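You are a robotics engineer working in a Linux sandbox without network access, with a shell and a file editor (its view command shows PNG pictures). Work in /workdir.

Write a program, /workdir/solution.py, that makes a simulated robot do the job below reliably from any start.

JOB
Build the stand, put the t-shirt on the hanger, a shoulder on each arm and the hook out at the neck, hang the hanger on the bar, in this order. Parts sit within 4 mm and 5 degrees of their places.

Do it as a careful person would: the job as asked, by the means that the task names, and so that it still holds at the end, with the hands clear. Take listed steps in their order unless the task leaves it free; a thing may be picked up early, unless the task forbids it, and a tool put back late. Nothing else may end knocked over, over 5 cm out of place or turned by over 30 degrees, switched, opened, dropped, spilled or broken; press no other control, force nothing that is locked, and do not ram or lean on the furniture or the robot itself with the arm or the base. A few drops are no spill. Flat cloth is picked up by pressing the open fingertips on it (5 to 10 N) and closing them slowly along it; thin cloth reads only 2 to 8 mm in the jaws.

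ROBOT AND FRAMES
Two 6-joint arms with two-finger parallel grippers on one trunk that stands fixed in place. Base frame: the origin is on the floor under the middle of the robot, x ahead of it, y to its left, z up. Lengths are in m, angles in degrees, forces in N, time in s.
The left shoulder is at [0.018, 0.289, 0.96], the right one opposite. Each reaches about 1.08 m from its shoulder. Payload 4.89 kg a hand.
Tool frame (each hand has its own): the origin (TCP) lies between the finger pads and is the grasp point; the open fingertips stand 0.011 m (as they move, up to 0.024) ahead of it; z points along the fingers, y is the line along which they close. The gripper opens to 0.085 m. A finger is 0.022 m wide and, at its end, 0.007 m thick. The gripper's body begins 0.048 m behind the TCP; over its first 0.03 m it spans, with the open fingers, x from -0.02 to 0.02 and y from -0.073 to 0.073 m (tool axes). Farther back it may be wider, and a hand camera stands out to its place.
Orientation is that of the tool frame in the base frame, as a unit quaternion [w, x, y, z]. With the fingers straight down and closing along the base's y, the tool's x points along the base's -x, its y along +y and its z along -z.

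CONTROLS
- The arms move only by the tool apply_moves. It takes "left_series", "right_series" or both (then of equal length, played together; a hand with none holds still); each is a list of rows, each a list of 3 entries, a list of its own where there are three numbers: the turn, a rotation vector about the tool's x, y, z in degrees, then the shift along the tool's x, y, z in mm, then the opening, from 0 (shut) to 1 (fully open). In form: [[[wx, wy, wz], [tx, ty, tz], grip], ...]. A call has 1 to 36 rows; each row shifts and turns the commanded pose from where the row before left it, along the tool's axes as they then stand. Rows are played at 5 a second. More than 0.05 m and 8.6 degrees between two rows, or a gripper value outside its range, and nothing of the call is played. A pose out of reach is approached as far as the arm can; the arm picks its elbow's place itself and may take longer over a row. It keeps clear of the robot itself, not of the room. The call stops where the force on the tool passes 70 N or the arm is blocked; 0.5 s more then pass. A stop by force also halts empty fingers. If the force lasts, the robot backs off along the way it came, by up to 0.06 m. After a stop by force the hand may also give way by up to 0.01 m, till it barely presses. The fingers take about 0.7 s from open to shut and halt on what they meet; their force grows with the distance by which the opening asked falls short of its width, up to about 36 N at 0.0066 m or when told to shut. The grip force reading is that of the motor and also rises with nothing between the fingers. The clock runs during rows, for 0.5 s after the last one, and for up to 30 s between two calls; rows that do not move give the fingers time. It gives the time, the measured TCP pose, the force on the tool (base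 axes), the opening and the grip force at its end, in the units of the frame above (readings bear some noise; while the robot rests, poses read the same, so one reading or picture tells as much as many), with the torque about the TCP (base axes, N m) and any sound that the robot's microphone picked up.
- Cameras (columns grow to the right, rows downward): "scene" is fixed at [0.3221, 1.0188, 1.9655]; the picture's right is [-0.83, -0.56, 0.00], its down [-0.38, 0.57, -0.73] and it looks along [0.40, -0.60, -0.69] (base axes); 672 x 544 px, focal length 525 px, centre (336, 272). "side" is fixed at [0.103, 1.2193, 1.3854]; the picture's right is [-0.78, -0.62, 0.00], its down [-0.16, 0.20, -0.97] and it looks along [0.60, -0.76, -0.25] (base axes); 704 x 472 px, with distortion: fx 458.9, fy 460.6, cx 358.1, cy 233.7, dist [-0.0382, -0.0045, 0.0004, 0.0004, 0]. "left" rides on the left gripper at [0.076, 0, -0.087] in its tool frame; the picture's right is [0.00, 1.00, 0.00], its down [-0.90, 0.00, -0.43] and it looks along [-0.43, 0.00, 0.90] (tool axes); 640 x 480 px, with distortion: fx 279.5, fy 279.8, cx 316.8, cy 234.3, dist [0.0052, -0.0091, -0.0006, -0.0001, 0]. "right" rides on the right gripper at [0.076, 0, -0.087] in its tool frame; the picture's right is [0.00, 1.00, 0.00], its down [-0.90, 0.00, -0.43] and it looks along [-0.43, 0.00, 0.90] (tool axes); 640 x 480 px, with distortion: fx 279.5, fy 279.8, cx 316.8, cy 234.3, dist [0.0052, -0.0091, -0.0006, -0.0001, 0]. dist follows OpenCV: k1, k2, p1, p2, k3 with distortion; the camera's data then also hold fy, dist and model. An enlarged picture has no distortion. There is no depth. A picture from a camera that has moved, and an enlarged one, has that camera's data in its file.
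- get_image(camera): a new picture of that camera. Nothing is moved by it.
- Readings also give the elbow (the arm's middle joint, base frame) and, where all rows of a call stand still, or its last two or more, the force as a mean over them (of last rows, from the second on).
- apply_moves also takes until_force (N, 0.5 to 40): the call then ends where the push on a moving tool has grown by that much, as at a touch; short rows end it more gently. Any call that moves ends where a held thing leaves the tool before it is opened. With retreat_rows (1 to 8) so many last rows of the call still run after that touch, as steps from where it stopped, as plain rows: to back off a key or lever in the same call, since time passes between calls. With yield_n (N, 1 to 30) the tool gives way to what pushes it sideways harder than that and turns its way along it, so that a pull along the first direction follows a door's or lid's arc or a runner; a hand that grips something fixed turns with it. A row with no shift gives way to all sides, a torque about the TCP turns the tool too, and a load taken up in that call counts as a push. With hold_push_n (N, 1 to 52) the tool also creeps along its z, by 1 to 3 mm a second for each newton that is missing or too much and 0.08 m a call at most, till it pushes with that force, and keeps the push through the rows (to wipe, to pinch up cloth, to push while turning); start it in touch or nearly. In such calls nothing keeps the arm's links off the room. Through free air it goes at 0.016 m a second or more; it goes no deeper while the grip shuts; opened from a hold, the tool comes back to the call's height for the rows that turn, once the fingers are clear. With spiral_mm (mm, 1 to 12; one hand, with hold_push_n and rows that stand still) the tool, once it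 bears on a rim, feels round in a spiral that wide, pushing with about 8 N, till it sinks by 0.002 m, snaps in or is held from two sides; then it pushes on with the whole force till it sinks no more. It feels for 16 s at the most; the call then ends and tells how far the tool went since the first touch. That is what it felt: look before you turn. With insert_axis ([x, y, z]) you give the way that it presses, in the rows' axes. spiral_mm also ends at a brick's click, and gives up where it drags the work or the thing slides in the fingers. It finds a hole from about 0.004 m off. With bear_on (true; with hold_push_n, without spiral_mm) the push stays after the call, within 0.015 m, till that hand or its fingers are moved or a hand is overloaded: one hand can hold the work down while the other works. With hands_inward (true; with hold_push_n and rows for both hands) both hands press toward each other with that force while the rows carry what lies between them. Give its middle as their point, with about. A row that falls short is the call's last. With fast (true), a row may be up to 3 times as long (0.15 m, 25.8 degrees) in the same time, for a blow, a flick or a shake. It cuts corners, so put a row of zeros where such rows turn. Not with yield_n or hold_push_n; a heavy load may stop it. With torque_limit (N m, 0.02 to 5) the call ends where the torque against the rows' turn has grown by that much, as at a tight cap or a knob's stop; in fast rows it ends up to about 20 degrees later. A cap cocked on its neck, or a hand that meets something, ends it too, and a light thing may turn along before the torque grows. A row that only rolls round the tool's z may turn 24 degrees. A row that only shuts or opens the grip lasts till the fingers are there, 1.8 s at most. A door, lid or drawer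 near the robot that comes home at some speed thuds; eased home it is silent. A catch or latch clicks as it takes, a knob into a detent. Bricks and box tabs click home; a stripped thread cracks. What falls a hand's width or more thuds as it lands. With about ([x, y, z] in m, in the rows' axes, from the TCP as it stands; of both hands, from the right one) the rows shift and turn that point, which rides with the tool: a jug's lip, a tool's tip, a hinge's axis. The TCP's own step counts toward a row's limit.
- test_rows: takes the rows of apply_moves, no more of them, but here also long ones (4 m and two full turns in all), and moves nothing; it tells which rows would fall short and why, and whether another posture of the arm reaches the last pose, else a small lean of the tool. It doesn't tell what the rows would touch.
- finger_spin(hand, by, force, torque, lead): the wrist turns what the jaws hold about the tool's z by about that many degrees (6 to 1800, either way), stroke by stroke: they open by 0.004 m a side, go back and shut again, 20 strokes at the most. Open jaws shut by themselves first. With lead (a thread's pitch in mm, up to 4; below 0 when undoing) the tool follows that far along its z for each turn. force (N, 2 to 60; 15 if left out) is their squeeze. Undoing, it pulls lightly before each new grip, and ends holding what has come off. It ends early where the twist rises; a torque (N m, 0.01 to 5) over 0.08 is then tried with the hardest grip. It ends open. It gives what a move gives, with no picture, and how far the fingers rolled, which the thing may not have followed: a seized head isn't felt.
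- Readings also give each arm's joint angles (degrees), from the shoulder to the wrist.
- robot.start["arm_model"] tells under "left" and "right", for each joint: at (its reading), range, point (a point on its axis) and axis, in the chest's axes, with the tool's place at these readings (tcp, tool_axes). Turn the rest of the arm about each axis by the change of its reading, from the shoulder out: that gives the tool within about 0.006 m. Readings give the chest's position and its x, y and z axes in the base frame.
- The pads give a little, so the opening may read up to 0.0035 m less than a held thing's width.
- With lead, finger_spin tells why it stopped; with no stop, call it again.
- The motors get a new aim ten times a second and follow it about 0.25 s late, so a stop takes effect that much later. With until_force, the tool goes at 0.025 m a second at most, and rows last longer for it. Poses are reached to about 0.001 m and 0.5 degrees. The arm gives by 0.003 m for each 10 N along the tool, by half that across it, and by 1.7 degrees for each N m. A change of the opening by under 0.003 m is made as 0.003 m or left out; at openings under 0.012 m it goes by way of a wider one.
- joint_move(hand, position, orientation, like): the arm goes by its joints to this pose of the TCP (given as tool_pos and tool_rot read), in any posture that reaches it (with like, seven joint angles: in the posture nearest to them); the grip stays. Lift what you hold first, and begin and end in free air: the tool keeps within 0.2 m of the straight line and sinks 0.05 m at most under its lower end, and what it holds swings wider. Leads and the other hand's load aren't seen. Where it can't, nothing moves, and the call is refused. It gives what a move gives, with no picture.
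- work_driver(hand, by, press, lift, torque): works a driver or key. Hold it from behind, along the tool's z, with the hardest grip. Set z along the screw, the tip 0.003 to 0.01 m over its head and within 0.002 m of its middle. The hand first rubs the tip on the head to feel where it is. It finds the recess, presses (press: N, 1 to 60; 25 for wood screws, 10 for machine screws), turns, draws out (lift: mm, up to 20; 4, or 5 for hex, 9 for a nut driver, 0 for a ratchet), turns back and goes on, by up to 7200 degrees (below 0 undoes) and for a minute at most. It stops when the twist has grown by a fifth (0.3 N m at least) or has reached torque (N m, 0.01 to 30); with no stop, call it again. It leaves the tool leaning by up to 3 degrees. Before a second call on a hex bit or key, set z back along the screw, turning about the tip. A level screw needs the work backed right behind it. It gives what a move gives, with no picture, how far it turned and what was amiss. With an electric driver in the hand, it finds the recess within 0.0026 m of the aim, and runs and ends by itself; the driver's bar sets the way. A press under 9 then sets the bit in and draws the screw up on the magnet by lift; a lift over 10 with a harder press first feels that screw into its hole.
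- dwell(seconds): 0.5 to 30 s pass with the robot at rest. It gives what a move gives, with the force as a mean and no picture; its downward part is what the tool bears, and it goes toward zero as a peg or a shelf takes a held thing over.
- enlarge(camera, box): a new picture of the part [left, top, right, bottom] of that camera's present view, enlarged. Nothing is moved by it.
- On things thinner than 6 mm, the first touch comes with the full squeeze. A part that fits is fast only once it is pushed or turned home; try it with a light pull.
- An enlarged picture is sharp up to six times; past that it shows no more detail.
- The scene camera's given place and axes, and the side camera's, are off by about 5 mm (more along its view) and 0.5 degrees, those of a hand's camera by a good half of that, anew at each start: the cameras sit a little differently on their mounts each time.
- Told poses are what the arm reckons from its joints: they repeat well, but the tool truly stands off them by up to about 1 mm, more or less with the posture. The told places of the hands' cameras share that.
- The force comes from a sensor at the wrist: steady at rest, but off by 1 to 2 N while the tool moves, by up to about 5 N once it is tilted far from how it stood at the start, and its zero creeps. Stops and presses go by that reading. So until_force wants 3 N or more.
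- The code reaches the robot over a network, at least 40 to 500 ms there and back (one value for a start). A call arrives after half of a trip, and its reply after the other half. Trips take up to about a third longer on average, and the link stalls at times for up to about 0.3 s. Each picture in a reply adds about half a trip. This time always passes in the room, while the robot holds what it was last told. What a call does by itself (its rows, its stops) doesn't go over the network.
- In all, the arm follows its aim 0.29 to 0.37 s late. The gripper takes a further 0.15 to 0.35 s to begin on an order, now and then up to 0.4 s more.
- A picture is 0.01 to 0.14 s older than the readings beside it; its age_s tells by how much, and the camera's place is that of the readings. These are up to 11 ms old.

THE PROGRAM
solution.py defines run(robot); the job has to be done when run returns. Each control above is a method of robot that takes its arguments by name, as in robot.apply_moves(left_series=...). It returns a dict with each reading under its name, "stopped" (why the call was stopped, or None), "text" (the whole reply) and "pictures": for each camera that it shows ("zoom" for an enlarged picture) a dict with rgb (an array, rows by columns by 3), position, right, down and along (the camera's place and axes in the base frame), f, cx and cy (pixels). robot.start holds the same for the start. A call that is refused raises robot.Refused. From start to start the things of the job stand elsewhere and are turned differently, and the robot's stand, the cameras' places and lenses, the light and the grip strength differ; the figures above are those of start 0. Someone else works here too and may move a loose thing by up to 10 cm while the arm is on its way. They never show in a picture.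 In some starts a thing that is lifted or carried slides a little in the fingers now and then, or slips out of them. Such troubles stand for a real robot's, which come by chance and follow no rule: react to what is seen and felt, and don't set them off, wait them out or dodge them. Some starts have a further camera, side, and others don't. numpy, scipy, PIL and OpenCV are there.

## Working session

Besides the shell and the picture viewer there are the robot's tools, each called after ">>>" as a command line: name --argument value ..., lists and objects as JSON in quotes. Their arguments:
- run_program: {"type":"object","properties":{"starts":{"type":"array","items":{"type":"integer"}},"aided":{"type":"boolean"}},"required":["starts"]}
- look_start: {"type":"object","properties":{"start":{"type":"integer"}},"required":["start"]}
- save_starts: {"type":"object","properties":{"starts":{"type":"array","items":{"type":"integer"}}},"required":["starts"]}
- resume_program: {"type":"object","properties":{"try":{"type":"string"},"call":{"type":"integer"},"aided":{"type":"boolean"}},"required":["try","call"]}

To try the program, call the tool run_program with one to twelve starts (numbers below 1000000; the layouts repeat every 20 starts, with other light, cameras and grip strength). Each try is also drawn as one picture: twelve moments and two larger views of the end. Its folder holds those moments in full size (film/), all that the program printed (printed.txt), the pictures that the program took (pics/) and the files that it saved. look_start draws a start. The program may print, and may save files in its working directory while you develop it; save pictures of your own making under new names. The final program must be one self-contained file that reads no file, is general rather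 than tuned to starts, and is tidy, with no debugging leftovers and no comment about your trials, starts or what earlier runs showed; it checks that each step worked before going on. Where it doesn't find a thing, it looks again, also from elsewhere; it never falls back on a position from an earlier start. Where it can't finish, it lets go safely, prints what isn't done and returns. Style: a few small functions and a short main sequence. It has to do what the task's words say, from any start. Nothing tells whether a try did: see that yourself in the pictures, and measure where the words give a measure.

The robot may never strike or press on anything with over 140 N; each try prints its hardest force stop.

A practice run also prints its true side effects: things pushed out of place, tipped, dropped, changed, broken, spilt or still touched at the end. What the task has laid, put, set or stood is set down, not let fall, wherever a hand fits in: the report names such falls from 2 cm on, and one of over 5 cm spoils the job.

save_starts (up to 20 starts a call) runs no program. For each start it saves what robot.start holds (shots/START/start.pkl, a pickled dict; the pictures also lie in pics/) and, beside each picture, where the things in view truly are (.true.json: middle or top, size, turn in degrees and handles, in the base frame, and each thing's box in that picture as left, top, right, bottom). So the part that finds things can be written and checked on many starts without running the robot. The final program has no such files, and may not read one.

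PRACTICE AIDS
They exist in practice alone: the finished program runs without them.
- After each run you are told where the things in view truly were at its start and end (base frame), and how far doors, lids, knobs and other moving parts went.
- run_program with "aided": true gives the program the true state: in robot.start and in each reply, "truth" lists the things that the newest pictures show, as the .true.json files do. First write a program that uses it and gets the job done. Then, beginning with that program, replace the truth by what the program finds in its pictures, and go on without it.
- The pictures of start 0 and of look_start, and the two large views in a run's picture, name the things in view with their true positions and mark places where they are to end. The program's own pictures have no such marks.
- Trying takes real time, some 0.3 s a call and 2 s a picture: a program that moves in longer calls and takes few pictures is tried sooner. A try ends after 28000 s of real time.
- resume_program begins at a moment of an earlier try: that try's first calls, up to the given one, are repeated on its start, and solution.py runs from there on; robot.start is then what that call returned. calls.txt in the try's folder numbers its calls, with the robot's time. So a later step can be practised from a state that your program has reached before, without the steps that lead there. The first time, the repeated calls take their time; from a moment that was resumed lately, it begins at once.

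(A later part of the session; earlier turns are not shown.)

>>> run_program --starts '[240,241,242,243,244,245,246,247,248,249,250,251]' --aided true

```text
start 240: the program ran to its end; ended at 1171 s after 507 calls; force stops 0; side effects: cr knob1 on the floor; cr hanger is still touched; picture: runs/035_start240/film.png
truly, at the start (base frame, m): rail base middle [0.857, 0.092, 0.751], turned -95.0 degrees; steel tube middle [0.738, -0.258, 0.746], turned -75.0 degrees; steel tube middle [0.761, -0.339, 0.746], turned -75.0 degrees; tube joiner middle [0.641, -0.144, 0.758], turned 121.0 degrees; side hook middle [0.751, 0.409, 0.731], turned 107.0 degrees; post head middle [0.58, 0.334, 0.756], turned -23.0 degrees; steel tube middle [0.75, -0.299, 0.746], turned -75.0 degrees; steel tube middle [0.772, -0.38, 0.746], turned -75.0 degrees; tube joiner middle [0.595, -0.09, 0.758], turned 6.0 degrees; side hook middle [0.598, 0.137, 0.731], turned -121.0 degrees; post head middle [0.575, 0.261, 0.756], turned 61.0 degrees; top bar middle [0.783, -0.42, 0.746], turned 15.0 degrees; end knob middle [0.626, 0.056, 0.732], turned 62.0 degrees; end knob middle [0.639, 0.269, 0.732], turned 76.0 degrees; t-shirt middle [0.629, 0.54, 0.755], its own corners (two of the hem, then the upper outer ends) [[0.596, 0.523, 0.734], [0.562, 0.552, 0.721], [0.607, 0.495, 0.721], [0.542, 0.607, 0.721]], the middle of its top edge [0.671, 0.555, 0.722], 15% lying open; hanger middle [0.955, 0.56, 0.742], turned -83.0 degrees
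truly, at the end (base frame, m): rail base middle [0.857, 0.092, 0.751], turned -95.0 degrees; steel tube middle [0.875, 0.291, 0.9], turned 91.0 degrees; steel tube middle [0.867, 0.291, 1.24], turned 157.0 degrees; tube joiner middle [0.835, -0.108, 1.07], turned 132.0 degrees; side hook middle [0.832, -0.133, 1.117], turned -91.0 degrees; post head middle [0.822, -0.108, 1.409], turned -54.0 degrees; steel tube middle [0.836, -0.107, 0.9], turned -79.0 degrees; steel tube middle [0.828, -0.108, 1.24], turned -79.0 degrees; tube joiner middle [0.873, 0.291, 1.07], turned 59.0 degrees; side hook middle [0.874, 0.316, 1.118], turned 85.0 degrees; post head middle [0.86, 0.291, 1.409], turned 70.0 degrees; top bar middle [0.84, 0.091, 1.424], turned 85.0 degrees; end knob middle [0.18, 0.487, 0.012], turned 6.0 degrees; end knob middle [0.858, 0.291, 1.448], turned -123.0 degrees; t-shirt middle [0.629, 0.54, 0.755], its own corners (two of the hem, then the upper outer ends) [[0.596, 0.523, 0.734], [0.562, 0.552, 0.721], [0.607, 0.495, 0.721], [0.542, 0.607, 0.721]], the middle of its top edge [0.671, 0.555, 0.722], 15% lying open; hanger middle [0.573, 0.118, 0.811], turned -74.0 degrees

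start 241: the program ran to its end; ended at 1465 s after 585 calls; force stops 0; side effects: cr hanger is still touched; cr tube4 was dropped, not set down; cr tube3 was dropped, not set down; cr bar was dropped, not set down; picture: runs/035_start241/film.png
truly, at the start (base frame, m): rail base middle [0.846, -0.191, 0.751], turned -90.0 degrees; steel tube middle [0.82, -0.505, 0.746], turned -100.0 degrees; steel tube middle [0.805, -0.588, 0.746], turned -100.0 degrees; tube joiner middle [0.551, -0.188, 0.758], turned -159.0 degrees; side hook middle [0.736, 0.078, 0.731], turned 166.0 degrees; post head middle [0.603, -0.012, 0.756], turned -25.0 degrees; steel tube middle [0.812, -0.547, 0.746], turned -100.0 degrees; steel tube middle [0.797, -0.629, 0.746], turned -100.0 degrees; tube joiner middle [0.631, -0.283, 0.758], turned 46.0 degrees; side hook middle [0.606, -0.069, 0.731], turned -164.0 degrees; post head middle [0.571, -0.258, 0.756], turned 177.0 degrees; top bar middle [0.79, -0.671, 0.746], turned -10.0 degrees; end knob middle [0.754, 0.193, 0.732], turned -142.0 degrees; end knob middle [0.625, -0.143, 0.732], turned 176.0 degrees; t-shirt middle [0.629, 0.29, 0.755], its own corners (two of the hem, then the upper outer ends) [[0.596, 0.273, 0.734], [0.562, 0.302, 0.721], [0.607, 0.245, 0.721], [0.542, 0.357, 0.721]], the middle of its top edge [0.671, 0.305, 0.722], 15% lying open; hanger middle [0.984, 0.307, 0.742], turned -97.0 degrees
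truly, at the end (base frame, m): rail base middle [0.846, -0.191, 0.751], turned -90.0 degrees; steel tube middle [0.845, 0.01, 0.9], turned -39.0 degrees; steel tube middle [0.836, 0.01, 1.24], turned 134.0 degrees; tube joiner middle [0.843, 0.01, 1.07], turned -136.0 degrees; side hook middle [0.842, -0.416, 1.117], turned -87.0 degrees; post head middle [0.829, 0.01, 1.409], turned -22.0 degrees; steel tube middle [0.844, -0.391, 0.899], turned -98.0 degrees; steel tube middle [0.836, -0.39, 1.24], turned -122.0 degrees; tube joiner middle [0.843, -0.39, 1.07], turned 33.0 degrees; side hook middle [0.84, 0.035, 1.117], turned 92.0 degrees; post head middle [0.829, -0.39, 1.409], turned 162.0 degrees; top bar middle [0.828, -0.19, 1.424], turned 90.0 degrees; end knob middle [0.827, 0.01, 1.448], turned 153.0 degrees; end knob middle [0.827, -0.39, 1.448], turned -111.0 degrees; t-shirt middle [0.629, 0.29, 0.755], its own corners (two of the hem, then the upper outer ends) [[0.596, 0.273, 0.734], [0.562, 0.302, 0.721], [0.607, 0.245, 0.721], [0.542, 0.357, 0.721]], the middle of its top edge [0.671, 0.305, 0.722], 15% lying open; hanger middle [0.574, 0.109, 0.813], turned -61.0 degrees

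start 242: the program ran to its end; ended at 1084 s after 465 calls; force stops 0; side effects: cr hanger is still touched; cr tube1 was dropped, not set down; cr tube2 was dropped, not set down; cr tube3 was dropped, not set down; picture: runs/035_start242/film.png
truly, at the start (base frame, m): rail base middle [0.882, -0.073, 0.751], turned -90.0 degrees; steel tube middle [0.805, -0.381, 0.746], turned -87.0 degrees; steel tube middle [0.809, -0.465, 0.746], turned -87.0 degrees; tube joiner middle [0.645, 0.21, 0.758], turned -97.0 degrees; side hook middle [0.748, 0.222, 0.731], turned 15.0 degrees; post head middle [0.697, -0.27, 0.756], turned 82.0 degrees; steel tube middle [0.807, -0.423, 0.746], turned -87.0 degrees; steel tube middle [0.811, -0.507, 0.746], turned -87.0 degrees; tube joiner middle [0.678, -0.11, 0.758], turned -131.0 degrees; side hook middle [0.686, -0.001, 0.731], turned -130.0 degrees; post head middle [0.703, -0.16, 0.756], turned 147.0 degrees; top bar middle [0.814, -0.548, 0.746], turned 3.0 degrees; end knob middle [0.597, 0.116, 0.732], turned -60.0 degrees; end knob middle [0.824, 0.264, 0.732], turned 96.0 degrees; t-shirt middle [0.729, 0.39, 0.755], its own corners (two of the hem, then the upper outer ends) [[0.696, 0.373, 0.734], [0.662, 0.402, 0.721], [0.707, 0.345, 0.721], [0.642, 0.457, 0.721]], the middle of its top edge [0.771, 0.405, 0.722], 15% lying open; hanger middle [1.046, 0.401, 0.742], turned -88.0 degrees
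truly, at the end (base frame, m): rail base middle [0.866, -0.047, 0.751], turned -92.0 degrees; steel tube middle [0.874, 0.153, 0.899], turned -171.0 degrees; steel tube middle [0.928, -0.458, 0.745], turned 93.0 degrees; tube joiner middle [0.874, 0.153, 1.07], turned 177.0 degrees; side hook middle [0.874, 0.179, 1.117], turned 91.0 degrees; post head middle [0.873, 0.155, 1.409], turned 122.0 degrees; steel tube middle [0.874, 0.154, 1.24], turned 26.0 degrees; steel tube middle [0.811, -0.505, 0.746], turned -87.0 degrees; tube joiner middle [0.926, 0.389, 0.742], turned 159.0 degrees; side hook middle [0.615, 0.122, 0.728], turned 103.0 degrees; post head middle [0.703, -0.16, 0.756], turned 147.0 degrees; top bar middle [0.813, -0.547, 0.746], turned 3.0 degrees; end knob middle [0.593, 0.113, 0.732], turned -134.0 degrees; end knob middle [0.819, 0.265, 0.732], turned 166.0 degrees; t-shirt middle [0.729, 0.389, 0.754], its own corners (two of the hem, then the upper outer ends) [[0.696, 0.372, 0.734], [0.661, 0.402, 0.721], [0.707, 0.345, 0.721], [0.642, 0.457, 0.721]], the middle of its top edge [0.771, 0.405, 0.722], 15% lying open; hanger middle [0.678, 0.231, 0.824], turned -91.0 degrees

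start 243: the program ran to its end; ended at 1565 s after 645 calls; force stops 0; side effects: cr knob1 on the floor; cr hanger on the floor; cr hanger was dropped, not set down; cr tube1 was dropped, not set down; cr tube2 was dropped, not set down; cr bar was dropped, not set down; picture: runs/035_start243/film.png
truly, at the start (base frame, m): rail base middle [0.856, 0.036, 0.751], turned -79.0 degrees; steel tube middle [0.825, -0.268, 0.746], turned -99.0 degrees; steel tube middle [0.812, -0.351, 0.746], turned -99.0 degrees; tube joiner middle [0.606, -0.311, 0.758], turned 42.0 degrees; side hook middle [0.599, 0.352, 0.731], turned 38.0 degrees; post head middle [0.652, -0.025, 0.756], turned 159.0 degrees; steel tube middle [0.819, -0.31, 0.746], turned -99.0 degrees; steel tube middle [0.806, -0.393, 0.746], turned -99.0 degrees; tube joiner middle [0.615, -0.198, 0.758], turned 77.0 degrees; side hook middle [0.618, 0.165, 0.731], turned -11.0 degrees; post head middle [0.595, 0.042, 0.756], turned -31.0 degrees; top bar middle [0.8, -0.434, 0.746], turned -9.0 degrees; end knob middle [0.589, -0.108, 0.732], turned -118.0 degrees; end knob middle [0.762, 0.325, 0.732], turned -164.0 degrees; t-shirt middle [0.679, 0.49, 0.755], its own corners (two of the hem, then the upper outer ends) [[0.646, 0.473, 0.734], [0.612, 0.502, 0.721], [0.657, 0.445, 0.721], [0.592, 0.557, 0.721]], the middle of its top edge [0.721, 0.505, 0.722], 15% lying open; hanger middle [0.987, 0.521, 0.742], turned -107.0 degrees
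truly, at the end (base frame, m): rail base middle [0.856, 0.036, 0.751], turned -79.0 degrees; steel tube middle [0.819, 0.232, 0.899], turned 165.0 degrees; steel tube middle [0.818, 0.233, 1.24], turned -16.0 degrees; tube joiner middle [0.892, -0.161, 1.07], turned -95.0 degrees; side hook middle [0.899, -0.185, 1.117], turned -73.0 degrees; post head middle [0.817, 0.233, 1.409], turned -173.0 degrees; steel tube middle [0.892, -0.161, 0.899], turned 180.0 degrees; steel tube middle [0.892, -0.161, 1.24], turned -84.0 degrees; tube joiner middle [0.819, 0.233, 1.07], turned 110.0 degrees; side hook middle [0.815, 0.258, 1.117], turned 99.0 degrees; post head middle [0.891, -0.16, 1.409], turned 85.0 degrees; top bar middle [0.854, 0.036, 1.424], turned -79.0 degrees; end knob middle [0.457, 0.369, 0.012], turned 99.0 degrees; end knob middle [0.817, 0.233, 1.448], turned 53.0 degrees; t-shirt middle [0.679, 0.49, 0.755], its own corners (two of the hem, then the upper outer ends) [[0.646, 0.473, 0.734], [0.612, 0.502, 0.721], [0.657, 0.445, 0.721], [0.592, 0.557, 0.721]], the middle of its top edge [0.721, 0.505, 0.722], 15% lying open; hanger middle [0.36, 0.118, 0.002], turned -108.0 degrees

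start 244: the program ran to its end; ended at 841 s after 370 calls; force stops 0; side effects: cr hanger is still touched; picture: runs/035_start244/film.png
truly, at the start (base frame, m): rail base middle [0.903, 0.053, 0.751], turned -89.0 degrees; steel tube middle [0.798, -0.306, 0.746], turned -73.0 degrees; steel tube middle [0.823, -0.387, 0.746], turned -73.0 degrees; tube joiner middle [0.692, 0.142, 0.758], turned -144.0 degrees; side hook middle [0.766, 0.363, 0.731], turned -19.0 degrees; post head middle [0.738, 0.077, 0.756], turned 136.0 degrees; steel tube middle [0.811, -0.346, 0.746], turned -73.0 degrees; steel tube middle [0.835, -0.427, 0.746], turned -73.0 degrees; tube joiner middle [0.628, -0.214, 0.758], turned 175.0 degrees; side hook middle [0.702, 0.224, 0.731], turned -145.0 degrees; post head middle [0.597, 0.065, 0.756], turned -86.0 degrees; top bar middle [0.847, -0.467, 0.746], turned 17.0 degrees; end knob middle [0.613, 0.303, 0.732], turned -159.0 degrees; end knob middle [0.607, 0.23, 0.732], turned 34.0 degrees; t-shirt middle [0.679, 0.49, 0.755], its own corners (two of the hem, then the upper outer ends) [[0.646, 0.473, 0.734], [0.612, 0.502, 0.721], [0.657, 0.445, 0.721], [0.592, 0.557, 0.721]], the middle of its top edge [0.721, 0.505, 0.722], 15% lying open; hanger middle [1.018, 0.514, 0.742], turned -68.0 degrees
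truly, at the end (base frame, m): rail base middle [0.903, 0.053, 0.751], turned -89.0 degrees; steel tube middle [0.901, 0.253, 0.899], turned -10.0 degrees; steel tube middle [0.902, 0.255, 1.24], turned -21.0 degrees; tube joiner middle [0.901, 0.254, 1.07], turned -131.0 degrees; side hook middle [0.903, 0.279, 1.117], turned 87.0 degrees; post head middle [0.738, 0.077, 0.756], turned 136.0 degrees; steel tube middle [1.083, -0.209, 0.728], turned -61.0 degrees; steel tube middle [0.833, -0.425, 0.746], turned -73.0 degrees; tube joiner middle [0.721, -0.051, 0.732], turned -142.0 degrees; side hook middle [0.702, 0.224, 0.731], turned -145.0 degrees; post head middle [0.902, 0.256, 1.409], turned -50.0 degrees; top bar middle [0.845, -0.465, 0.746], turned 17.0 degrees; end knob middle [0.611, 0.307, 0.732], turned 129.0 degrees; end knob middle [0.605, 0.235, 0.732], turned 106.0 degrees; t-shirt middle [0.679, 0.49, 0.754], its own corners (two of the hem, then the upper outer ends) [[0.646, 0.473, 0.734], [0.612, 0.502, 0.721], [0.657, 0.445, 0.721], [0.592, 0.557, 0.721]], the middle of its top edge [0.721, 0.505, 0.722], 15% lying open; hanger middle [0.616, 0.132, 0.811], turned -64.0 degrees

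start 245: the program crashed; ended at 800 s after 336 calls; force stops 0; side effects: cr hook2 is still touched; picture: runs/035_start245/film.png
truly, at the start (base frame, m): rail base middle [0.908, -0.017, 0.751], turned -83.0 degrees; steel tube middle [0.872, -0.32, 0.746], turned -98.0 degrees; steel tube middle [0.861, -0.403, 0.746], turned -98.0 degrees; tube joiner middle [0.694, 0.034, 0.758], turned 9.0 degrees; side hook middle [0.615, 0.236, 0.731], turned -180.0 degrees; post head middle [0.614, -0.2, 0.756], turned 49.0 degrees; steel tube middle [0.867, -0.361, 0.746], turned -98.0 degrees; steel tube middle [0.856, -0.444, 0.746], turned -98.0 degrees; tube joiner middle [0.613, -0.261, 0.758], turned -115.0 degrees; side hook middle [0.623, 0.055, 0.731], turned -76.0 degrees; post head middle [0.714, -0.09, 0.756], turned 58.0 degrees; top bar middle [0.85, -0.486, 0.746], turned -8.0 degrees; end knob middle [0.699, -0.149, 0.732], turned -68.0 degrees; end knob middle [0.773, 0.318, 0.732], turned 126.0 degrees; t-shirt middle [0.679, 0.44, 0.755], its own corners (two of the hem, then the upper outer ends) [[0.646, 0.423, 0.734], [0.612, 0.452, 0.721], [0.657, 0.395, 0.721], [0.592, 0.507, 0.721]], the middle of its top edge [0.721, 0.455, 0.722], 15% lying open; hanger middle [0.959, 0.437, 0.742], turned -82.0 degrees
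truly, at the end (base frame, m): rail base middle [0.908, -0.017, 0.751], turned -83.0 degrees; steel tube middle [0.885, 0.182, 0.899], turned -27.0 degrees; steel tube middle [0.859, -0.4, 0.746], turned -98.0 degrees; tube joiner middle [0.885, 0.182, 1.07], turned 29.0 degrees; side hook middle [0.615, 0.236, 0.731], turned -180.0 degrees; post head middle [0.614, -0.2, 0.756], turned 49.0 degrees; steel tube middle [0.886, 0.182, 1.24], turned -73.0 degrees; steel tube middle [0.854, -0.44, 0.746], turned -98.0 degrees; tube joiner middle [0.688, -0.001, 0.758], turned 100.0 degrees; side hook middle [0.657, -0.028, 1.111], turned -90.0 degrees; post head middle [0.751, -0.04, 0.732], turned -36.0 degrees; top bar middle [0.847, -0.482, 0.746], turned -8.0 degrees; end knob middle [0.696, -0.195, 0.732], turned -106.0 degrees; end knob middle [0.768, 0.316, 0.732], turned -164.0 degrees; t-shirt middle [0.679, 0.44, 0.755], its own corners (two of the hem, then the upper outer ends) [[0.646, 0.423, 0.734], [0.612, 0.452, 0.721], [0.657, 0.395, 0.721], [0.592, 0.507, 0.721]], the middle of its top edge [0.721, 0.455, 0.722], 15% lying open; hanger middle [0.959, 0.437, 0.742], turned -82.0 degrees
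Traceback (most recent call last):
  File "solution.py", line 2169, in run
    if hand in alive and not trial(rig,mount,hand,joint) and joint.kind!='hook': alive.remove(hand)
                             ~~~~~^^^^^^^^^^^^^^^^^^^^^^
  File "solution.py", line 2155, in trial
    persist(rig,step,*args)
    ~~~~~~~^^^^^^^^^^^^^^^^
  File "solution.py", line 1534, in persist
    retry(rig, once, 6)
    ~~~~~^^^^^^^^^^^^^^
  File "solution.py", line 93, in retry
    return step(rig, attempt)
  File "solution.py", line 1532, in once
    step(rig, *args)
    ~~~~^^^^^^^^^^^^
  File "solution.py", line 2092, in mount
    _mo(rig,hand,joint)
    ~~~^^^^^^^^^^^^^^^^
  File "solution.py", line 1365, in mount
    P = bring(rig, joint, hand)
  File "solution.py", line 1254, in bring
    hand_over(rig, hand, *poses)
    ~~~~~~~~~^^^^^^^^^^^^^^^^^^^
  File "solution.py", line 1131, in hand_over
    park(rig, giver)
    ~~~~^^^^^^^^^^^^
  File "solution.py", line 470, in park
    travel(rig, hand, home)
    ~~~~~~^^^^^^^^^^^^^^^^^
  File "solution.py", line 2099, in travel
    try: _tr(rig,hand,goal,opening,rest)
         ~~~^^^^^^^^^^^^^^^^^^^^^^^^^^^^
  File "solution.py", line 455, in travel
    poses = [links(hand, q)[0] for q in route(room, joints_for(hand, rig.pose(hand)), end)]
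                                        ~~~~~^^^^^^^^^^^^^^^^^^^^^^^^^^^^^^^^^^^^^^^^^^^^^
  File "solution.py", line 417, in route
    need = np.minimum(np.array([[0.11], [0.035], [0.05], [0.04]]), np.minimum(room.clearances(start), room.clearances(goal)))
                                                                              ~~~~~~~~~~~~~~~^^^^^^^
  File "solution.py", line 399, in clearances
    balls = arm_balls(self.hand, q, self.gap, self.load)
  File "solution.py", line 365, in arm_balls
    T, p = links(hand, q)
           ~~~~~^^^^^^^^^
  File "solution.py", line 215, in links
    R1 = rot(2, -q[0])
                 ~^^^
TypeError: 'NoneType' object is not subscriptable

start 246: the program ran to its end; ended at 1632 s after 683 calls; force stops 0; side effects: cr hanger was dropped, not set down; picture: runs/035_start246/film.png
truly, at the start (base frame, m): rail base middle [0.947, -0.068, 0.751], turned -85.0 degrees; steel tube middle [0.824, -0.35, 0.746], turned -92.0 degrees; steel tube middle [0.82, -0.433, 0.746], turned -92.0 degrees; tube joiner middle [0.763, -0.196, 0.758], turned 134.0 degrees; side hook middle [0.676, 0.257, 0.731], turned -161.0 degrees; post head middle [0.666, -0.204, 0.756], turned 33.0 degrees; steel tube middle [0.822, -0.391, 0.746], turned -92.0 degrees; steel tube middle [0.819, -0.475, 0.746], turned -92.0 degrees; tube joiner middle [0.695, -0.109, 0.758], turned 95.0 degrees; side hook middle [0.73, 0.014, 0.731], turned -164.0 degrees; post head middle [0.61, 0.024, 0.756], turned 55.0 degrees; top bar middle [0.817, -0.517, 0.746], turned -2.0 degrees; end knob middle [0.83, 0.294, 0.732], turned 112.0 degrees; end knob middle [0.679, 0.164, 0.732], turned -95.0 degrees; t-shirt middle [0.729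, 0.39, 0.755], its own corners (two of the hem, then the upper outer ends) [[0.696, 0.373, 0.734], [0.662, 0.402, 0.721], [0.707, 0.345, 0.721], [0.642, 0.457, 0.721]], the middle of its top edge [0.771, 0.405, 0.722], 15% lying open; hanger middle [1.007, 0.406, 0.742], turned -90.0 degrees
truly, at the end (base frame, m): rail base middle [0.947, -0.068, 0.751], turned -85.0 degrees; steel tube middle [0.929, 0.131, 0.899], turned -33.0 degrees; steel tube middle [0.929, 0.132, 1.24], turned -14.0 degrees; tube joiner middle [0.966, -0.267, 1.07], turned 125.0 degrees; side hook middle [0.926, 0.156, 1.117], turned 96.0 degrees; post head middle [0.929, 0.132, 1.409], turned 64.0 degrees; steel tube middle [0.966, -0.267, 0.899], turned -92.0 degrees; steel tube middle [0.967, -0.268, 1.24], turned -133.0 degrees; tube joiner middle [0.929, 0.131, 1.07], turned -85.0 degrees; side hook middle [0.974, -0.044, 0.736], turned 48.0 degrees; post head middle [0.967, -0.268, 1.409], turned -137.0 degrees; top bar middle [0.715, -0.446, 0.749], turned -9.0 degrees; end knob middle [0.834, 0.296, 0.732], turned 42.0 degrees; end knob middle [0.684, 0.163, 0.732], turned -27.0 degrees; t-shirt middle [0.728, 0.39, 0.754], its own corners (two of the hem, then the upper outer ends) [[0.696, 0.373, 0.734], [0.661, 0.402, 0.721], [0.707, 0.345, 0.721], [0.642, 0.457, 0.721]], the middle of its top edge [0.771, 0.405, 0.722], 15% lying open; hanger middle [0.673, 0.119, 0.722], turned -65.0 degrees

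start 247: the program ran to its end; ended at 833 s after 383 calls; force stops 0; side effects: cr hanger on the floor; cr hanger was dropped, not set down; picture: runs/035_start247/film.png
truly, at the start (base frame, m): rail base middle [0.906, -0.087, 0.751], turned -91.0 degrees; steel tube middle [0.848, -0.406, 0.746], turned -72.0 degrees; steel tube middle [0.875, -0.486, 0.746], turned -72.0 degrees; tube joiner middle [0.691, -0.111, 0.758], turned 82.0 degrees; side hook middle [0.691, 0.234, 0.731], turned 100.0 degrees; post head middle [0.629, 0.164, 0.756], turned 148.0 degrees; steel tube middle [0.861, -0.446, 0.746], turned -72.0 degrees; steel tube middle [0.888, -0.525, 0.746], turned -72.0 degrees; tube joiner middle [0.634, -0.219, 0.758], turned 113.0 degrees; side hook middle [0.686, 0.077, 0.731], turned -143.0 degrees; post head middle [0.677, 0.006, 0.756], turned 97.0 degrees; top bar middle [0.901, -0.565, 0.746], turned 18.0 degrees; end knob middle [0.826, 0.212, 0.732], turned 62.0 degrees; end knob middle [0.635, -0.288, 0.732], turned -77.0 degrees; t-shirt middle [0.729, 0.39, 0.755], its own corners (two of the hem, then the upper outer ends) [[0.696, 0.373, 0.734], [0.662, 0.402, 0.721], [0.707, 0.345, 0.721], [0.642, 0.457, 0.721]], the middle of its top edge [0.771, 0.405, 0.722], 15% lying open; hanger middle [0.991, 0.378, 0.742], turned -88.0 degrees
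truly, at the end (base frame, m): rail base middle [0.906, -0.087, 0.751], turned -91.0 degrees; steel tube middle [0.911, 0.114, 1.24], turned 125.0 degrees; steel tube middle [0.775, -0.224, 0.728], turned -36.0 degrees; tube joiner middle [0.911, 0.113, 1.07], turned 105.0 degrees; side hook middle [0.691, 0.234, 0.731], turned 100.0 degrees; post head middle [0.629, 0.164, 0.756], turned 148.0 degrees; steel tube middle [0.91, 0.113, 0.899], turned -24.0 degrees; steel tube middle [0.889, -0.525, 0.746], turned -72.0 degrees; tube joiner middle [0.634, -0.219, 0.758], turned 113.0 degrees; side hook middle [0.911, 0.138, 1.117], turned 89.0 degrees; post head middle [0.911, 0.114, 1.409], turned 113.0 degrees; top bar middle [0.902, -0.564, 0.746], turned 18.0 degrees; end knob middle [0.822, 0.215, 0.732], turned 132.0 degrees; end knob middle [0.635, -0.288, 0.732], turned -77.0 degrees; t-shirt middle [0.729, 0.39, 0.755], its own corners (two of the hem, then the upper outer ends) [[0.696, 0.373, 0.734], [0.662, 0.402, 0.721], [0.707, 0.345, 0.721], [0.642, 0.457, 0.721]], the middle of its top edge [0.771, 0.405, 0.722], 15% lying open; hanger middle [0.31, 0.111, 0.025], turned -91.0 degrees

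start 248: the program ran to its end; ended at 1092 s after 491 calls; force stops 0; side effects: cr hanger is still touched; picture: runs/035_start248/film.png
truly, at the start (base frame, m): rail base middle [0.899, -0.039, 0.751], turned -92.0 degrees; steel tube middle [0.849, -0.319, 0.746], turned -97.0 degrees; steel tube middle [0.839, -0.402, 0.746], turned -97.0 degrees; tube joiner middle [0.58, -0.116, 0.758], turned -146.0 degrees; side hook middle [0.777, 0.262, 0.731], turned 169.0 degrees; post head middle [0.672, -0.109, 0.756], turned -125.0 degrees; steel tube middle [0.844, -0.361, 0.746], turned -97.0 degrees; steel tube middle [0.834, -0.444, 0.746], turned -97.0 degrees; tube joiner middle [0.592, -0.259, 0.758], turned 116.0 degrees; side hook middle [0.665, 0.106, 0.731], turned -63.0 degrees; post head middle [0.643, -0.234, 0.756], turned -7.0 degrees; top bar middle [0.829, -0.486, 0.746], turned -7.0 degrees; end knob middle [0.785, 0.353, 0.732], turned 167.0 degrees; end knob middle [0.674, 0.238, 0.732], turned -50.0 degrees; t-shirt middle [0.679, 0.44, 0.755], its own corners (two of the hem, then the upper outer ends) [[0.646, 0.423, 0.734], [0.612, 0.452, 0.721], [0.657, 0.395, 0.721], [0.592, 0.507, 0.721]], the middle of its top edge [0.721, 0.455, 0.722], 15% lying open; hanger middle [0.974, 0.439, 0.742], turned -93.0 degrees
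truly, at the end (base frame, m): rail base middle [0.899, -0.039, 0.751], turned -92.0 degrees; steel tube middle [0.904, 0.161, 0.9], turned -32.0 degrees; steel tube middle [0.895, 0.162, 1.24], turned -16.0 degrees; tube joiner middle [0.903, 0.161, 1.07], turned -117.0 degrees; side hook middle [0.817, 0.209, 0.728], turned 169.0 degrees; post head middle [0.88, -0.237, 1.409], turned -143.0 degrees; steel tube middle [0.893, -0.239, 0.899], turned -87.0 degrees; steel tube middle [0.886, -0.238, 1.241], turned -112.0 degrees; tube joiner middle [0.892, -0.239, 1.07], turned 112.0 degrees; side hook middle [0.903, 0.187, 1.117], turned 85.0 degrees; post head middle [0.887, 0.163, 1.409], turned 30.0 degrees; top bar middle [0.882, -0.038, 1.424], turned 89.0 degrees; end knob middle [0.886, 0.163, 1.448], turned 165.0 degrees; end knob middle [0.878, -0.237, 1.448], turned -168.0 degrees; t-shirt middle [0.679, 0.44, 0.755], its own corners (two of the hem, then the upper outer ends) [[0.646, 0.423, 0.734], [0.612, 0.452, 0.721], [0.657, 0.395, 0.721], [0.592, 0.507, 0.721]], the middle of its top edge [0.721, 0.455, 0.722], 15% lying open; hanger middle [0.605, 0.145, 0.835], turned -96.0 degrees

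start 249: the program ran to its end; ended at 1212 s after 511 calls; force stops 0; side effects: cr hanger on the floor; cr hanger was dropped, not set down; picture: runs/035_start249/film.png
truly, at the start (base frame, m): rail base middle [0.915, -0.058, 0.751], turned -87.0 degrees; steel tube middle [0.836, -0.399, 0.746], turned -99.0 degrees; steel tube middle [0.822, -0.482, 0.746], turned -99.0 degrees; tube joiner middle [0.628, -0.267, 0.758], turned -98.0 degrees; side hook middle [0.639, 0.267, 0.731], turned -156.0 degrees; post head middle [0.633, 0.117, 0.756], turned -66.0 degrees; steel tube middle [0.829, -0.441, 0.746], turned -99.0 degrees; steel tube middle [0.816, -0.524, 0.746], turned -99.0 degrees; tube joiner middle [0.624, -0.132, 0.758], turned -156.0 degrees; side hook middle [0.717, 0.074, 0.731], turned 11.0 degrees; post head middle [0.615, -0.041, 0.756], turned -31.0 degrees; top bar middle [0.809, -0.565, 0.746], turned -9.0 degrees; end knob middle [0.694, -0.057, 0.732], turned -77.0 degrees; end knob middle [0.699, -0.193, 0.732], turned 98.0 degrees; t-shirt middle [0.729, 0.39, 0.755], its own corners (two of the hem, then the upper outer ends) [[0.696, 0.373, 0.734], [0.662, 0.402, 0.721], [0.707, 0.345, 0.721], [0.642, 0.457, 0.721]], the middle of its top edge [0.771, 0.405, 0.722], 15% lying open; hanger middle [0.994, 0.387, 0.742], turned -105.0 degrees
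truly, at the end (base frame, m): rail base middle [0.915, -0.058, 0.751], turned -87.0 degrees; steel tube middle [0.904, 0.142, 0.899], turned -32.0 degrees; steel tube middle [0.904, 0.143, 1.24], turned -20.0 degrees; tube joiner middle [0.924, -0.258, 1.07], turned -103.0 degrees; side hook middle [0.928, -0.284, 1.117], turned -82.0 degrees; post head middle [0.924, -0.26, 1.409], turned -86.0 degrees; steel tube middle [0.925, -0.258, 0.899], turned 152.0 degrees; steel tube middle [0.924, -0.259, 1.24], turned -91.0 degrees; tube joiner middle [0.904, 0.142, 1.07], turned -131.0 degrees; side hook middle [0.904, 0.167, 1.117], turned 90.0 degrees; post head middle [0.905, 0.143, 1.409], turned -13.0 degrees; top bar middle [0.754, -0.013, 0.733], turned 102.0 degrees; end knob middle [0.694, -0.057, 0.732], turned -77.0 degrees; end knob middle [0.699, -0.193, 0.732], turned 98.0 degrees; t-shirt middle [0.729, 0.39, 0.755], its own corners (two of the hem, then the upper outer ends) [[0.696, 0.373, 0.734], [0.662, 0.402, 0.721], [0.707, 0.345, 0.721], [0.642, 0.457, 0.721]], the middle of its top edge [0.771, 0.405, 0.722], 15% lying open; hanger middle [0.213, 0.153, 0.039], turned -68.0 degrees

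start 250: the program ran to its end; ended at 1425 s after 534 calls; force stops 0; side effects: cr hanger is still touched; cr tube1 was dropped, not set down; cr bar was dropped, not set down; cr tube4 was dropped, not set down; picture: runs/035_start250/film.png
truly, at the start (base frame, m): rail base middle [0.913, -0.038, 0.751], turned -94.0 degrees; steel tube middle [0.789, -0.389, 0.746], turned -86.0 degrees; steel tube middle [0.796, -0.473, 0.746], turned -86.0 degrees; tube joiner middle [0.566, -0.222, 0.758], turned -100.0 degrees; side hook middle [0.654, 0.189, 0.731], turned 110.0 degrees; post head middle [0.604, -0.005, 0.756], turned -42.0 degrees; steel tube middle [0.792, -0.431, 0.746], turned -86.0 degrees; steel tube middle [0.799, -0.515, 0.746], turned -86.0 degrees; tube joiner middle [0.672, -0.149, 0.758], turned 15.0 degrees; side hook middle [0.722, 0.036, 0.731], turned -66.0 degrees; post head middle [0.649, -0.308, 0.756], turned 75.0 degrees; top bar middle [0.802, -0.556, 0.746], turned 4.0 degrees; end knob middle [0.735, 0.206, 0.732], turned 78.0 degrees; end knob middle [0.621, 0.059, 0.732], turned -176.0 degrees; t-shirt middle [0.679, 0.39, 0.755], its own corners (two of the hem, then the upper outer ends) [[0.646, 0.373, 0.734], [0.612, 0.402, 0.721], [0.657, 0.345, 0.721], [0.592, 0.457, 0.721]], the middle of its top edge [0.721, 0.405, 0.722], 15% lying open; hanger middle [0.997, 0.413, 0.742], turned -96.0 degrees
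truly, at the end (base frame, m): rail base middle [0.913, -0.038, 0.751], turned -94.0 degrees; steel tube middle [0.927, 0.161, 0.9], turned -74.0 degrees; steel tube middle [0.918, 0.162, 1.24], turned -17.0 degrees; tube joiner middle [0.897, -0.238, 1.07], turned -107.0 degrees; side hook middle [0.894, -0.263, 1.118], turned -93.0 degrees; post head middle [0.882, -0.236, 1.409], turned -58.0 degrees; steel tube middle [0.897, -0.238, 0.899], turned -89.0 degrees; steel tube middle [0.89, -0.237, 1.24], turned 23.0 degrees; tube joiner middle [0.926, 0.161, 1.07], turned 43.0 degrees; side hook middle [0.926, 0.187, 1.117], turned 84.0 degrees; post head middle [0.909, 0.162, 1.409], turned 119.0 degrees; top bar middle [0.894, -0.037, 1.424], turned -94.0 degrees; end knob middle [0.907, 0.162, 1.448], turned 170.0 degrees; end knob middle [0.944, -0.129, 0.733], turned -173.0 degrees; t-shirt middle [0.679, 0.39, 0.755], its own corners (two of the hem, then the upper outer ends) [[0.646, 0.373, 0.734], [0.612, 0.402, 0.721], [0.657, 0.345, 0.721], [0.592, 0.457, 0.721]], the middle of its top edge [0.721, 0.405, 0.722], 15% lying open; hanger middle [0.647, 0.125, 0.812], turned -66.0 degrees

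start 251: the program ran to its end; ended at 1350 s after 573 calls; force stops 0; side effects: none; picture: runs/035_start251/film.png
truly, at the start (base frame, m): rail base middle [0.901, -0.022, 0.751], turned -84.0 degrees; steel tube middle [0.722, -0.319, 0.746], turned -95.0 degrees; steel tube middle [0.714, -0.403, 0.746], turned -95.0 degrees; tube joiner middle [0.579, -0.046, 0.758], turned 108.0 degrees; side hook middle [0.661, 0.289, 0.731], turned -171.0 degrees; post head middle [0.693, 0.211, 0.756], turned 38.0 degrees; steel tube middle [0.718, -0.361, 0.746], turned -95.0 degrees; steel tube middle [0.71, -0.445, 0.746], turned -95.0 degrees; tube joiner middle [0.602, -0.229, 0.758], turned 92.0 degrees; side hook middle [0.688, 0.061, 0.731], turned 152.0 degrees; post head middle [0.602, 0.065, 0.756], turned 39.0 degrees; top bar middle [0.706, -0.486, 0.746], turned -5.0 degrees; end knob middle [0.708, -0.043, 0.732], turned -41.0 degrees; end knob middle [0.599, -0.147, 0.732], turned -152.0 degrees; t-shirt middle [0.679, 0.44, 0.755], its own corners (two of the hem, then the upper outer ends) [[0.646, 0.423, 0.734], [0.612, 0.452, 0.721], [0.657, 0.395, 0.721], [0.592, 0.507, 0.721]], the middle of its top edge [0.721, 0.455, 0.722], 15% lying open; hanger middle [0.92, 0.479, 0.742], turned -98.0 degrees
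truly, at the end (base frame, m): rail base middle [0.901, -0.022, 0.751], turned -84.0 degrees; steel tube middle [0.878, 0.176, 0.899], turned 83.0 degrees; steel tube middle [0.87, 0.176, 1.24], turned -19.0 degrees; tube joiner middle [0.877, 0.176, 1.07], turned 134.0 degrees; side hook middle [0.922, -0.246, 1.118], turned -85.0 degrees; post head middle [0.909, -0.222, 1.409], turned -3.0 degrees; steel tube middle [0.922, -0.221, 0.9], turned -127.0 degrees; steel tube middle [0.915, -0.221, 1.24], turned -88.0 degrees; tube joiner middle [0.921, -0.221, 1.07], turned 36.0 degrees; side hook middle [0.87, 0.201, 1.117], turned 101.0 degrees; post head middle [0.864, 0.176, 1.409], turned 50.0 degrees; top bar middle [0.886, -0.024, 1.424], turned 96.0 degrees; end knob middle [0.908, -0.222, 1.448], turned -167.0 degrees; end knob middle [0.862, 0.175, 1.448], turned 134.0 degrees; t-shirt middle [0.679, 0.44, 0.755], its own corners (two of the hem, then the upper outer ends) [[0.646, 0.423, 0.734], [0.612, 0.452, 0.721], [0.657, 0.395, 0.721], [0.592, 0.507, 0.721]], the middle of its top edge [0.721, 0.455, 0.722], 15% lying open; hanger middle [0.917, 0.48, 0.742], turned -94.0 degrees
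```

```bash
cd /workdir; ls runs | tail -14; wc -l src/*.py; for s in 240 241 242 243; do echo "=== $s"; grep -E 'DROP|landed|OK|LOST|!!' runs/035_start$s/log.txt | cut -c1-200; done
```

```text
034_start328
034_start331
035_start240
035_start241
035_start242
035_start243
035_start244
035_start245
035_start246
035_start247
035_start248
035_start249
035_start250
035_start251
  193 src/a_core.py
   65 src/b_kin.py
   77 src/c_cam.py
  135 src/d_plan.py
   76 src/e_parts.py
  243 src/f_see.py
  186 src/g_find.py
  178 src/h_hold.py
  394 src/i_stand.py
  157 src/j_shirt.py
  315 src/k_hanger.py
 2019 total
=== 240
[00:38:15 t=149.8] !! the left hand did not get there: stopped in row 14 (left hand): the held thing left the tool; the commanded pose is now the measured one; trying again 
[00:39:40 t=229.1] !! the joiner slipped; trying again 
[00:41:08 t=309.3] DROP tube at [841,-276,1174] 
[00:41:30 t=325.6]   landed tube[915,-269,744]y-71t85 
[00:42:44 t=397.8] OK 
[00:43:53 t=466.3] DROP hook at [644,132,913] 
[00:44:17 t=485.9]   landed hook[675,132,731]y-112t2 
[00:45:52 t=575.1] OK 
[00:48:43 t=733.9] DROP head at [659,-2,1152] 
[00:49:00 t=747.6]   landed head[688,65,756]y-36t0 
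[00:50:06 t=812.9] OK 
[00:50:23 t=834.5] DROP bar at [795,-372,994] 
[00:50:44 t=852.9]   landed bar[794,-407,753]y16t11 
[00:52:28 t=954.1] OK 
[00:52:45 t=978.4] DROP knob at [794,239,1268] 
[00:53:01 t=993.4]   landed knob[563,257,732]y-138t83 
[00:53:56 t=1043.1] OK 
[00:54:16 t=1069.4] DROP knob at [753,44,1190] 
[00:54:35 t=1087.2]   landed knob[180,487,12]y6t84 
[00:54:35 t=1087.2] LOST  surveys 1 
[00:55:10 t=1129.6] DROP hanger 
[00:55:29 t=1148.6]   landed hanger[574,118,722]y-77t90 
[00:55:47 t=1170.8] !! the left hand cannot reach [0.98 0.56 0.83]; trying again 
[00:55:47 t=1170.8] !! the hanger is not in sight; trying again 
[00:55:47 t=1170.8] !! the hanger is not in sight; trying again 
=== 241
[00:40:18 t=270.5] DROP tube at [739,-604,1323] 
[00:40:41 t=289.6]   landed tube[848,-588,747]y75t89 
[00:42:03 t=370.4] OK 
[00:42:25 t=395.2] DROP tube at [824,-461,1158] 
[00:42:48 t=415.1]   landed tube[918,-522,746]y-98t90 
[00:43:45 t=473.4] OK 
[00:45:28 t=573.5] DROP hook at [747,40,924] 
[00:45:47 t=587.4]   landed hook[731,93,729]y-162t90 
[00:46:58 t=648.1] !! the hook is not seen where it should be; trying again 
[00:47:36 t=679.9] !! the hook is not seen where it should be; trying again 
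[00:50:12 t=846.8] OK 
[00:53:32 t=1046.7] DROP bar at [796,-734,1013] 
[00:53:50 t=1064.2]   landed bar[801,-729,728]y-11t0 
[00:55:36 t=1172.7] OK 
[00:57:11 t=1255.3] DROP knob at [771,-197,1166] 
[00:57:32 t=1276.1]   landed knob[793,496,732]y-162t83 
[00:58:53 t=1363.8] OK 
[00:59:31 t=1403.8] DROP hanger 
[00:59:49 t=1424.1]   landed hanger[568,119,722]y-66t90 
[01:00:13 t=1446.2] !! the left hand missed the hanger; trying again 
[01:00:35 t=1465.0] !! the left hand cannot reach [1.01 0.31 0.83]; trying again 
[01:00:35 t=1465.0] !! the hanger is not in sight; trying again 
=== 242
[00:36:26 t=51.4] DROP tube at [714,-19,1065] 
[00:36:50 t=70.8]   landed tube[869,-24,740]y-87t90 
[00:38:22 t=161.2] OK 
[00:39:48 t=237.9] DROP joiner at [809,155,1131] 
[00:40:07 t=252.4]   landed joiner[746,244,737]y56t98 
[00:42:51 t=306.0] OK 
[00:43:18 t=334.1] DROP joiner at [806,-250,1097] 
[00:43:41 t=352.6]   landed joiner[854,-168,742]y-109t74 
[00:44:54 t=416.9] !! the left hand did not get there: None; trying again 
[00:46:00 t=466.4] !! the joiner finds no seat; trying again 
[00:46:03 t=468.8] !! the right hand did not get there: stopped in row 8 (right hand): the held thing left the tool; the commanded pose is now the measured one; trying again 
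[00:49:33 t=668.1] !! no joiner is to be had; trying again 
[00:49:53 t=686.3] LOST  surveys 10 
[00:50:18 t=720.6] DROP tube at [869,-404,1043] 
[00:50:41 t=740.9]   landed tube[928,-458,745]y93t84 
[00:51:42 t=809.7] OK 
[00:51:58 t=833.5] !! the right hand missed the hook; trying again 
[00:52:40 t=883.3] DROP hook at [670,-20,964] 
[00:53:00 t=903.6]   landed hook[615,122,728]y103t173 
[00:54:18 t=989.1] OK 
=== 243
[00:36:17 t=59.6] DROP tube at [852,-134,952] 
[00:36:39 t=77.0]   landed tube[883,-203,728]y-85t90 
[00:38:18 t=168.5] OK 
[00:38:40 t=193.8] DROP tube at [913,-198,1054] 
[00:39:06 t=215.4]   landed tube[922,-283,746]y82t90 
[00:40:13 t=279.7] OK 
[00:41:22 t=350.9] DROP joiner at [789,-239,1035] 
[00:41:48 t=370.8]   landed joiner[803,-304,732]y81t90 
[00:43:25 t=462.3] OK 
[00:49:55 t=837.9] DROP head at [659,0,1154] 
[00:50:10 t=852.0]   landed head[604,-102,733]y9t88 knob[457,369,12]y99t85 
[00:51:02 t=904.2] OK 
[00:51:20 t=926.1] DROP bar at [648,-304,1152] 
[00:51:39 t=944.3]   landed bar[693,-372,752]y41t9 
[00:53:46 t=1075.3] OK 
[00:54:14 t=1109.6] DROP knob at [738,625,1046] 
[00:54:30 t=1126.8]   landed knob[833,549,732]y41t83 
[00:56:07 t=1219.0] !! the part does not go in; trying again 
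[00:57:06 t=1268.5] OK 
[01:00:46 t=1501.1] LOST  surveys 10 
[01:01:20 t=1545.5] DROP hanger 
[01:01:35 t=1564.4]   landed hanger[360,118,2]y-108t90 
```

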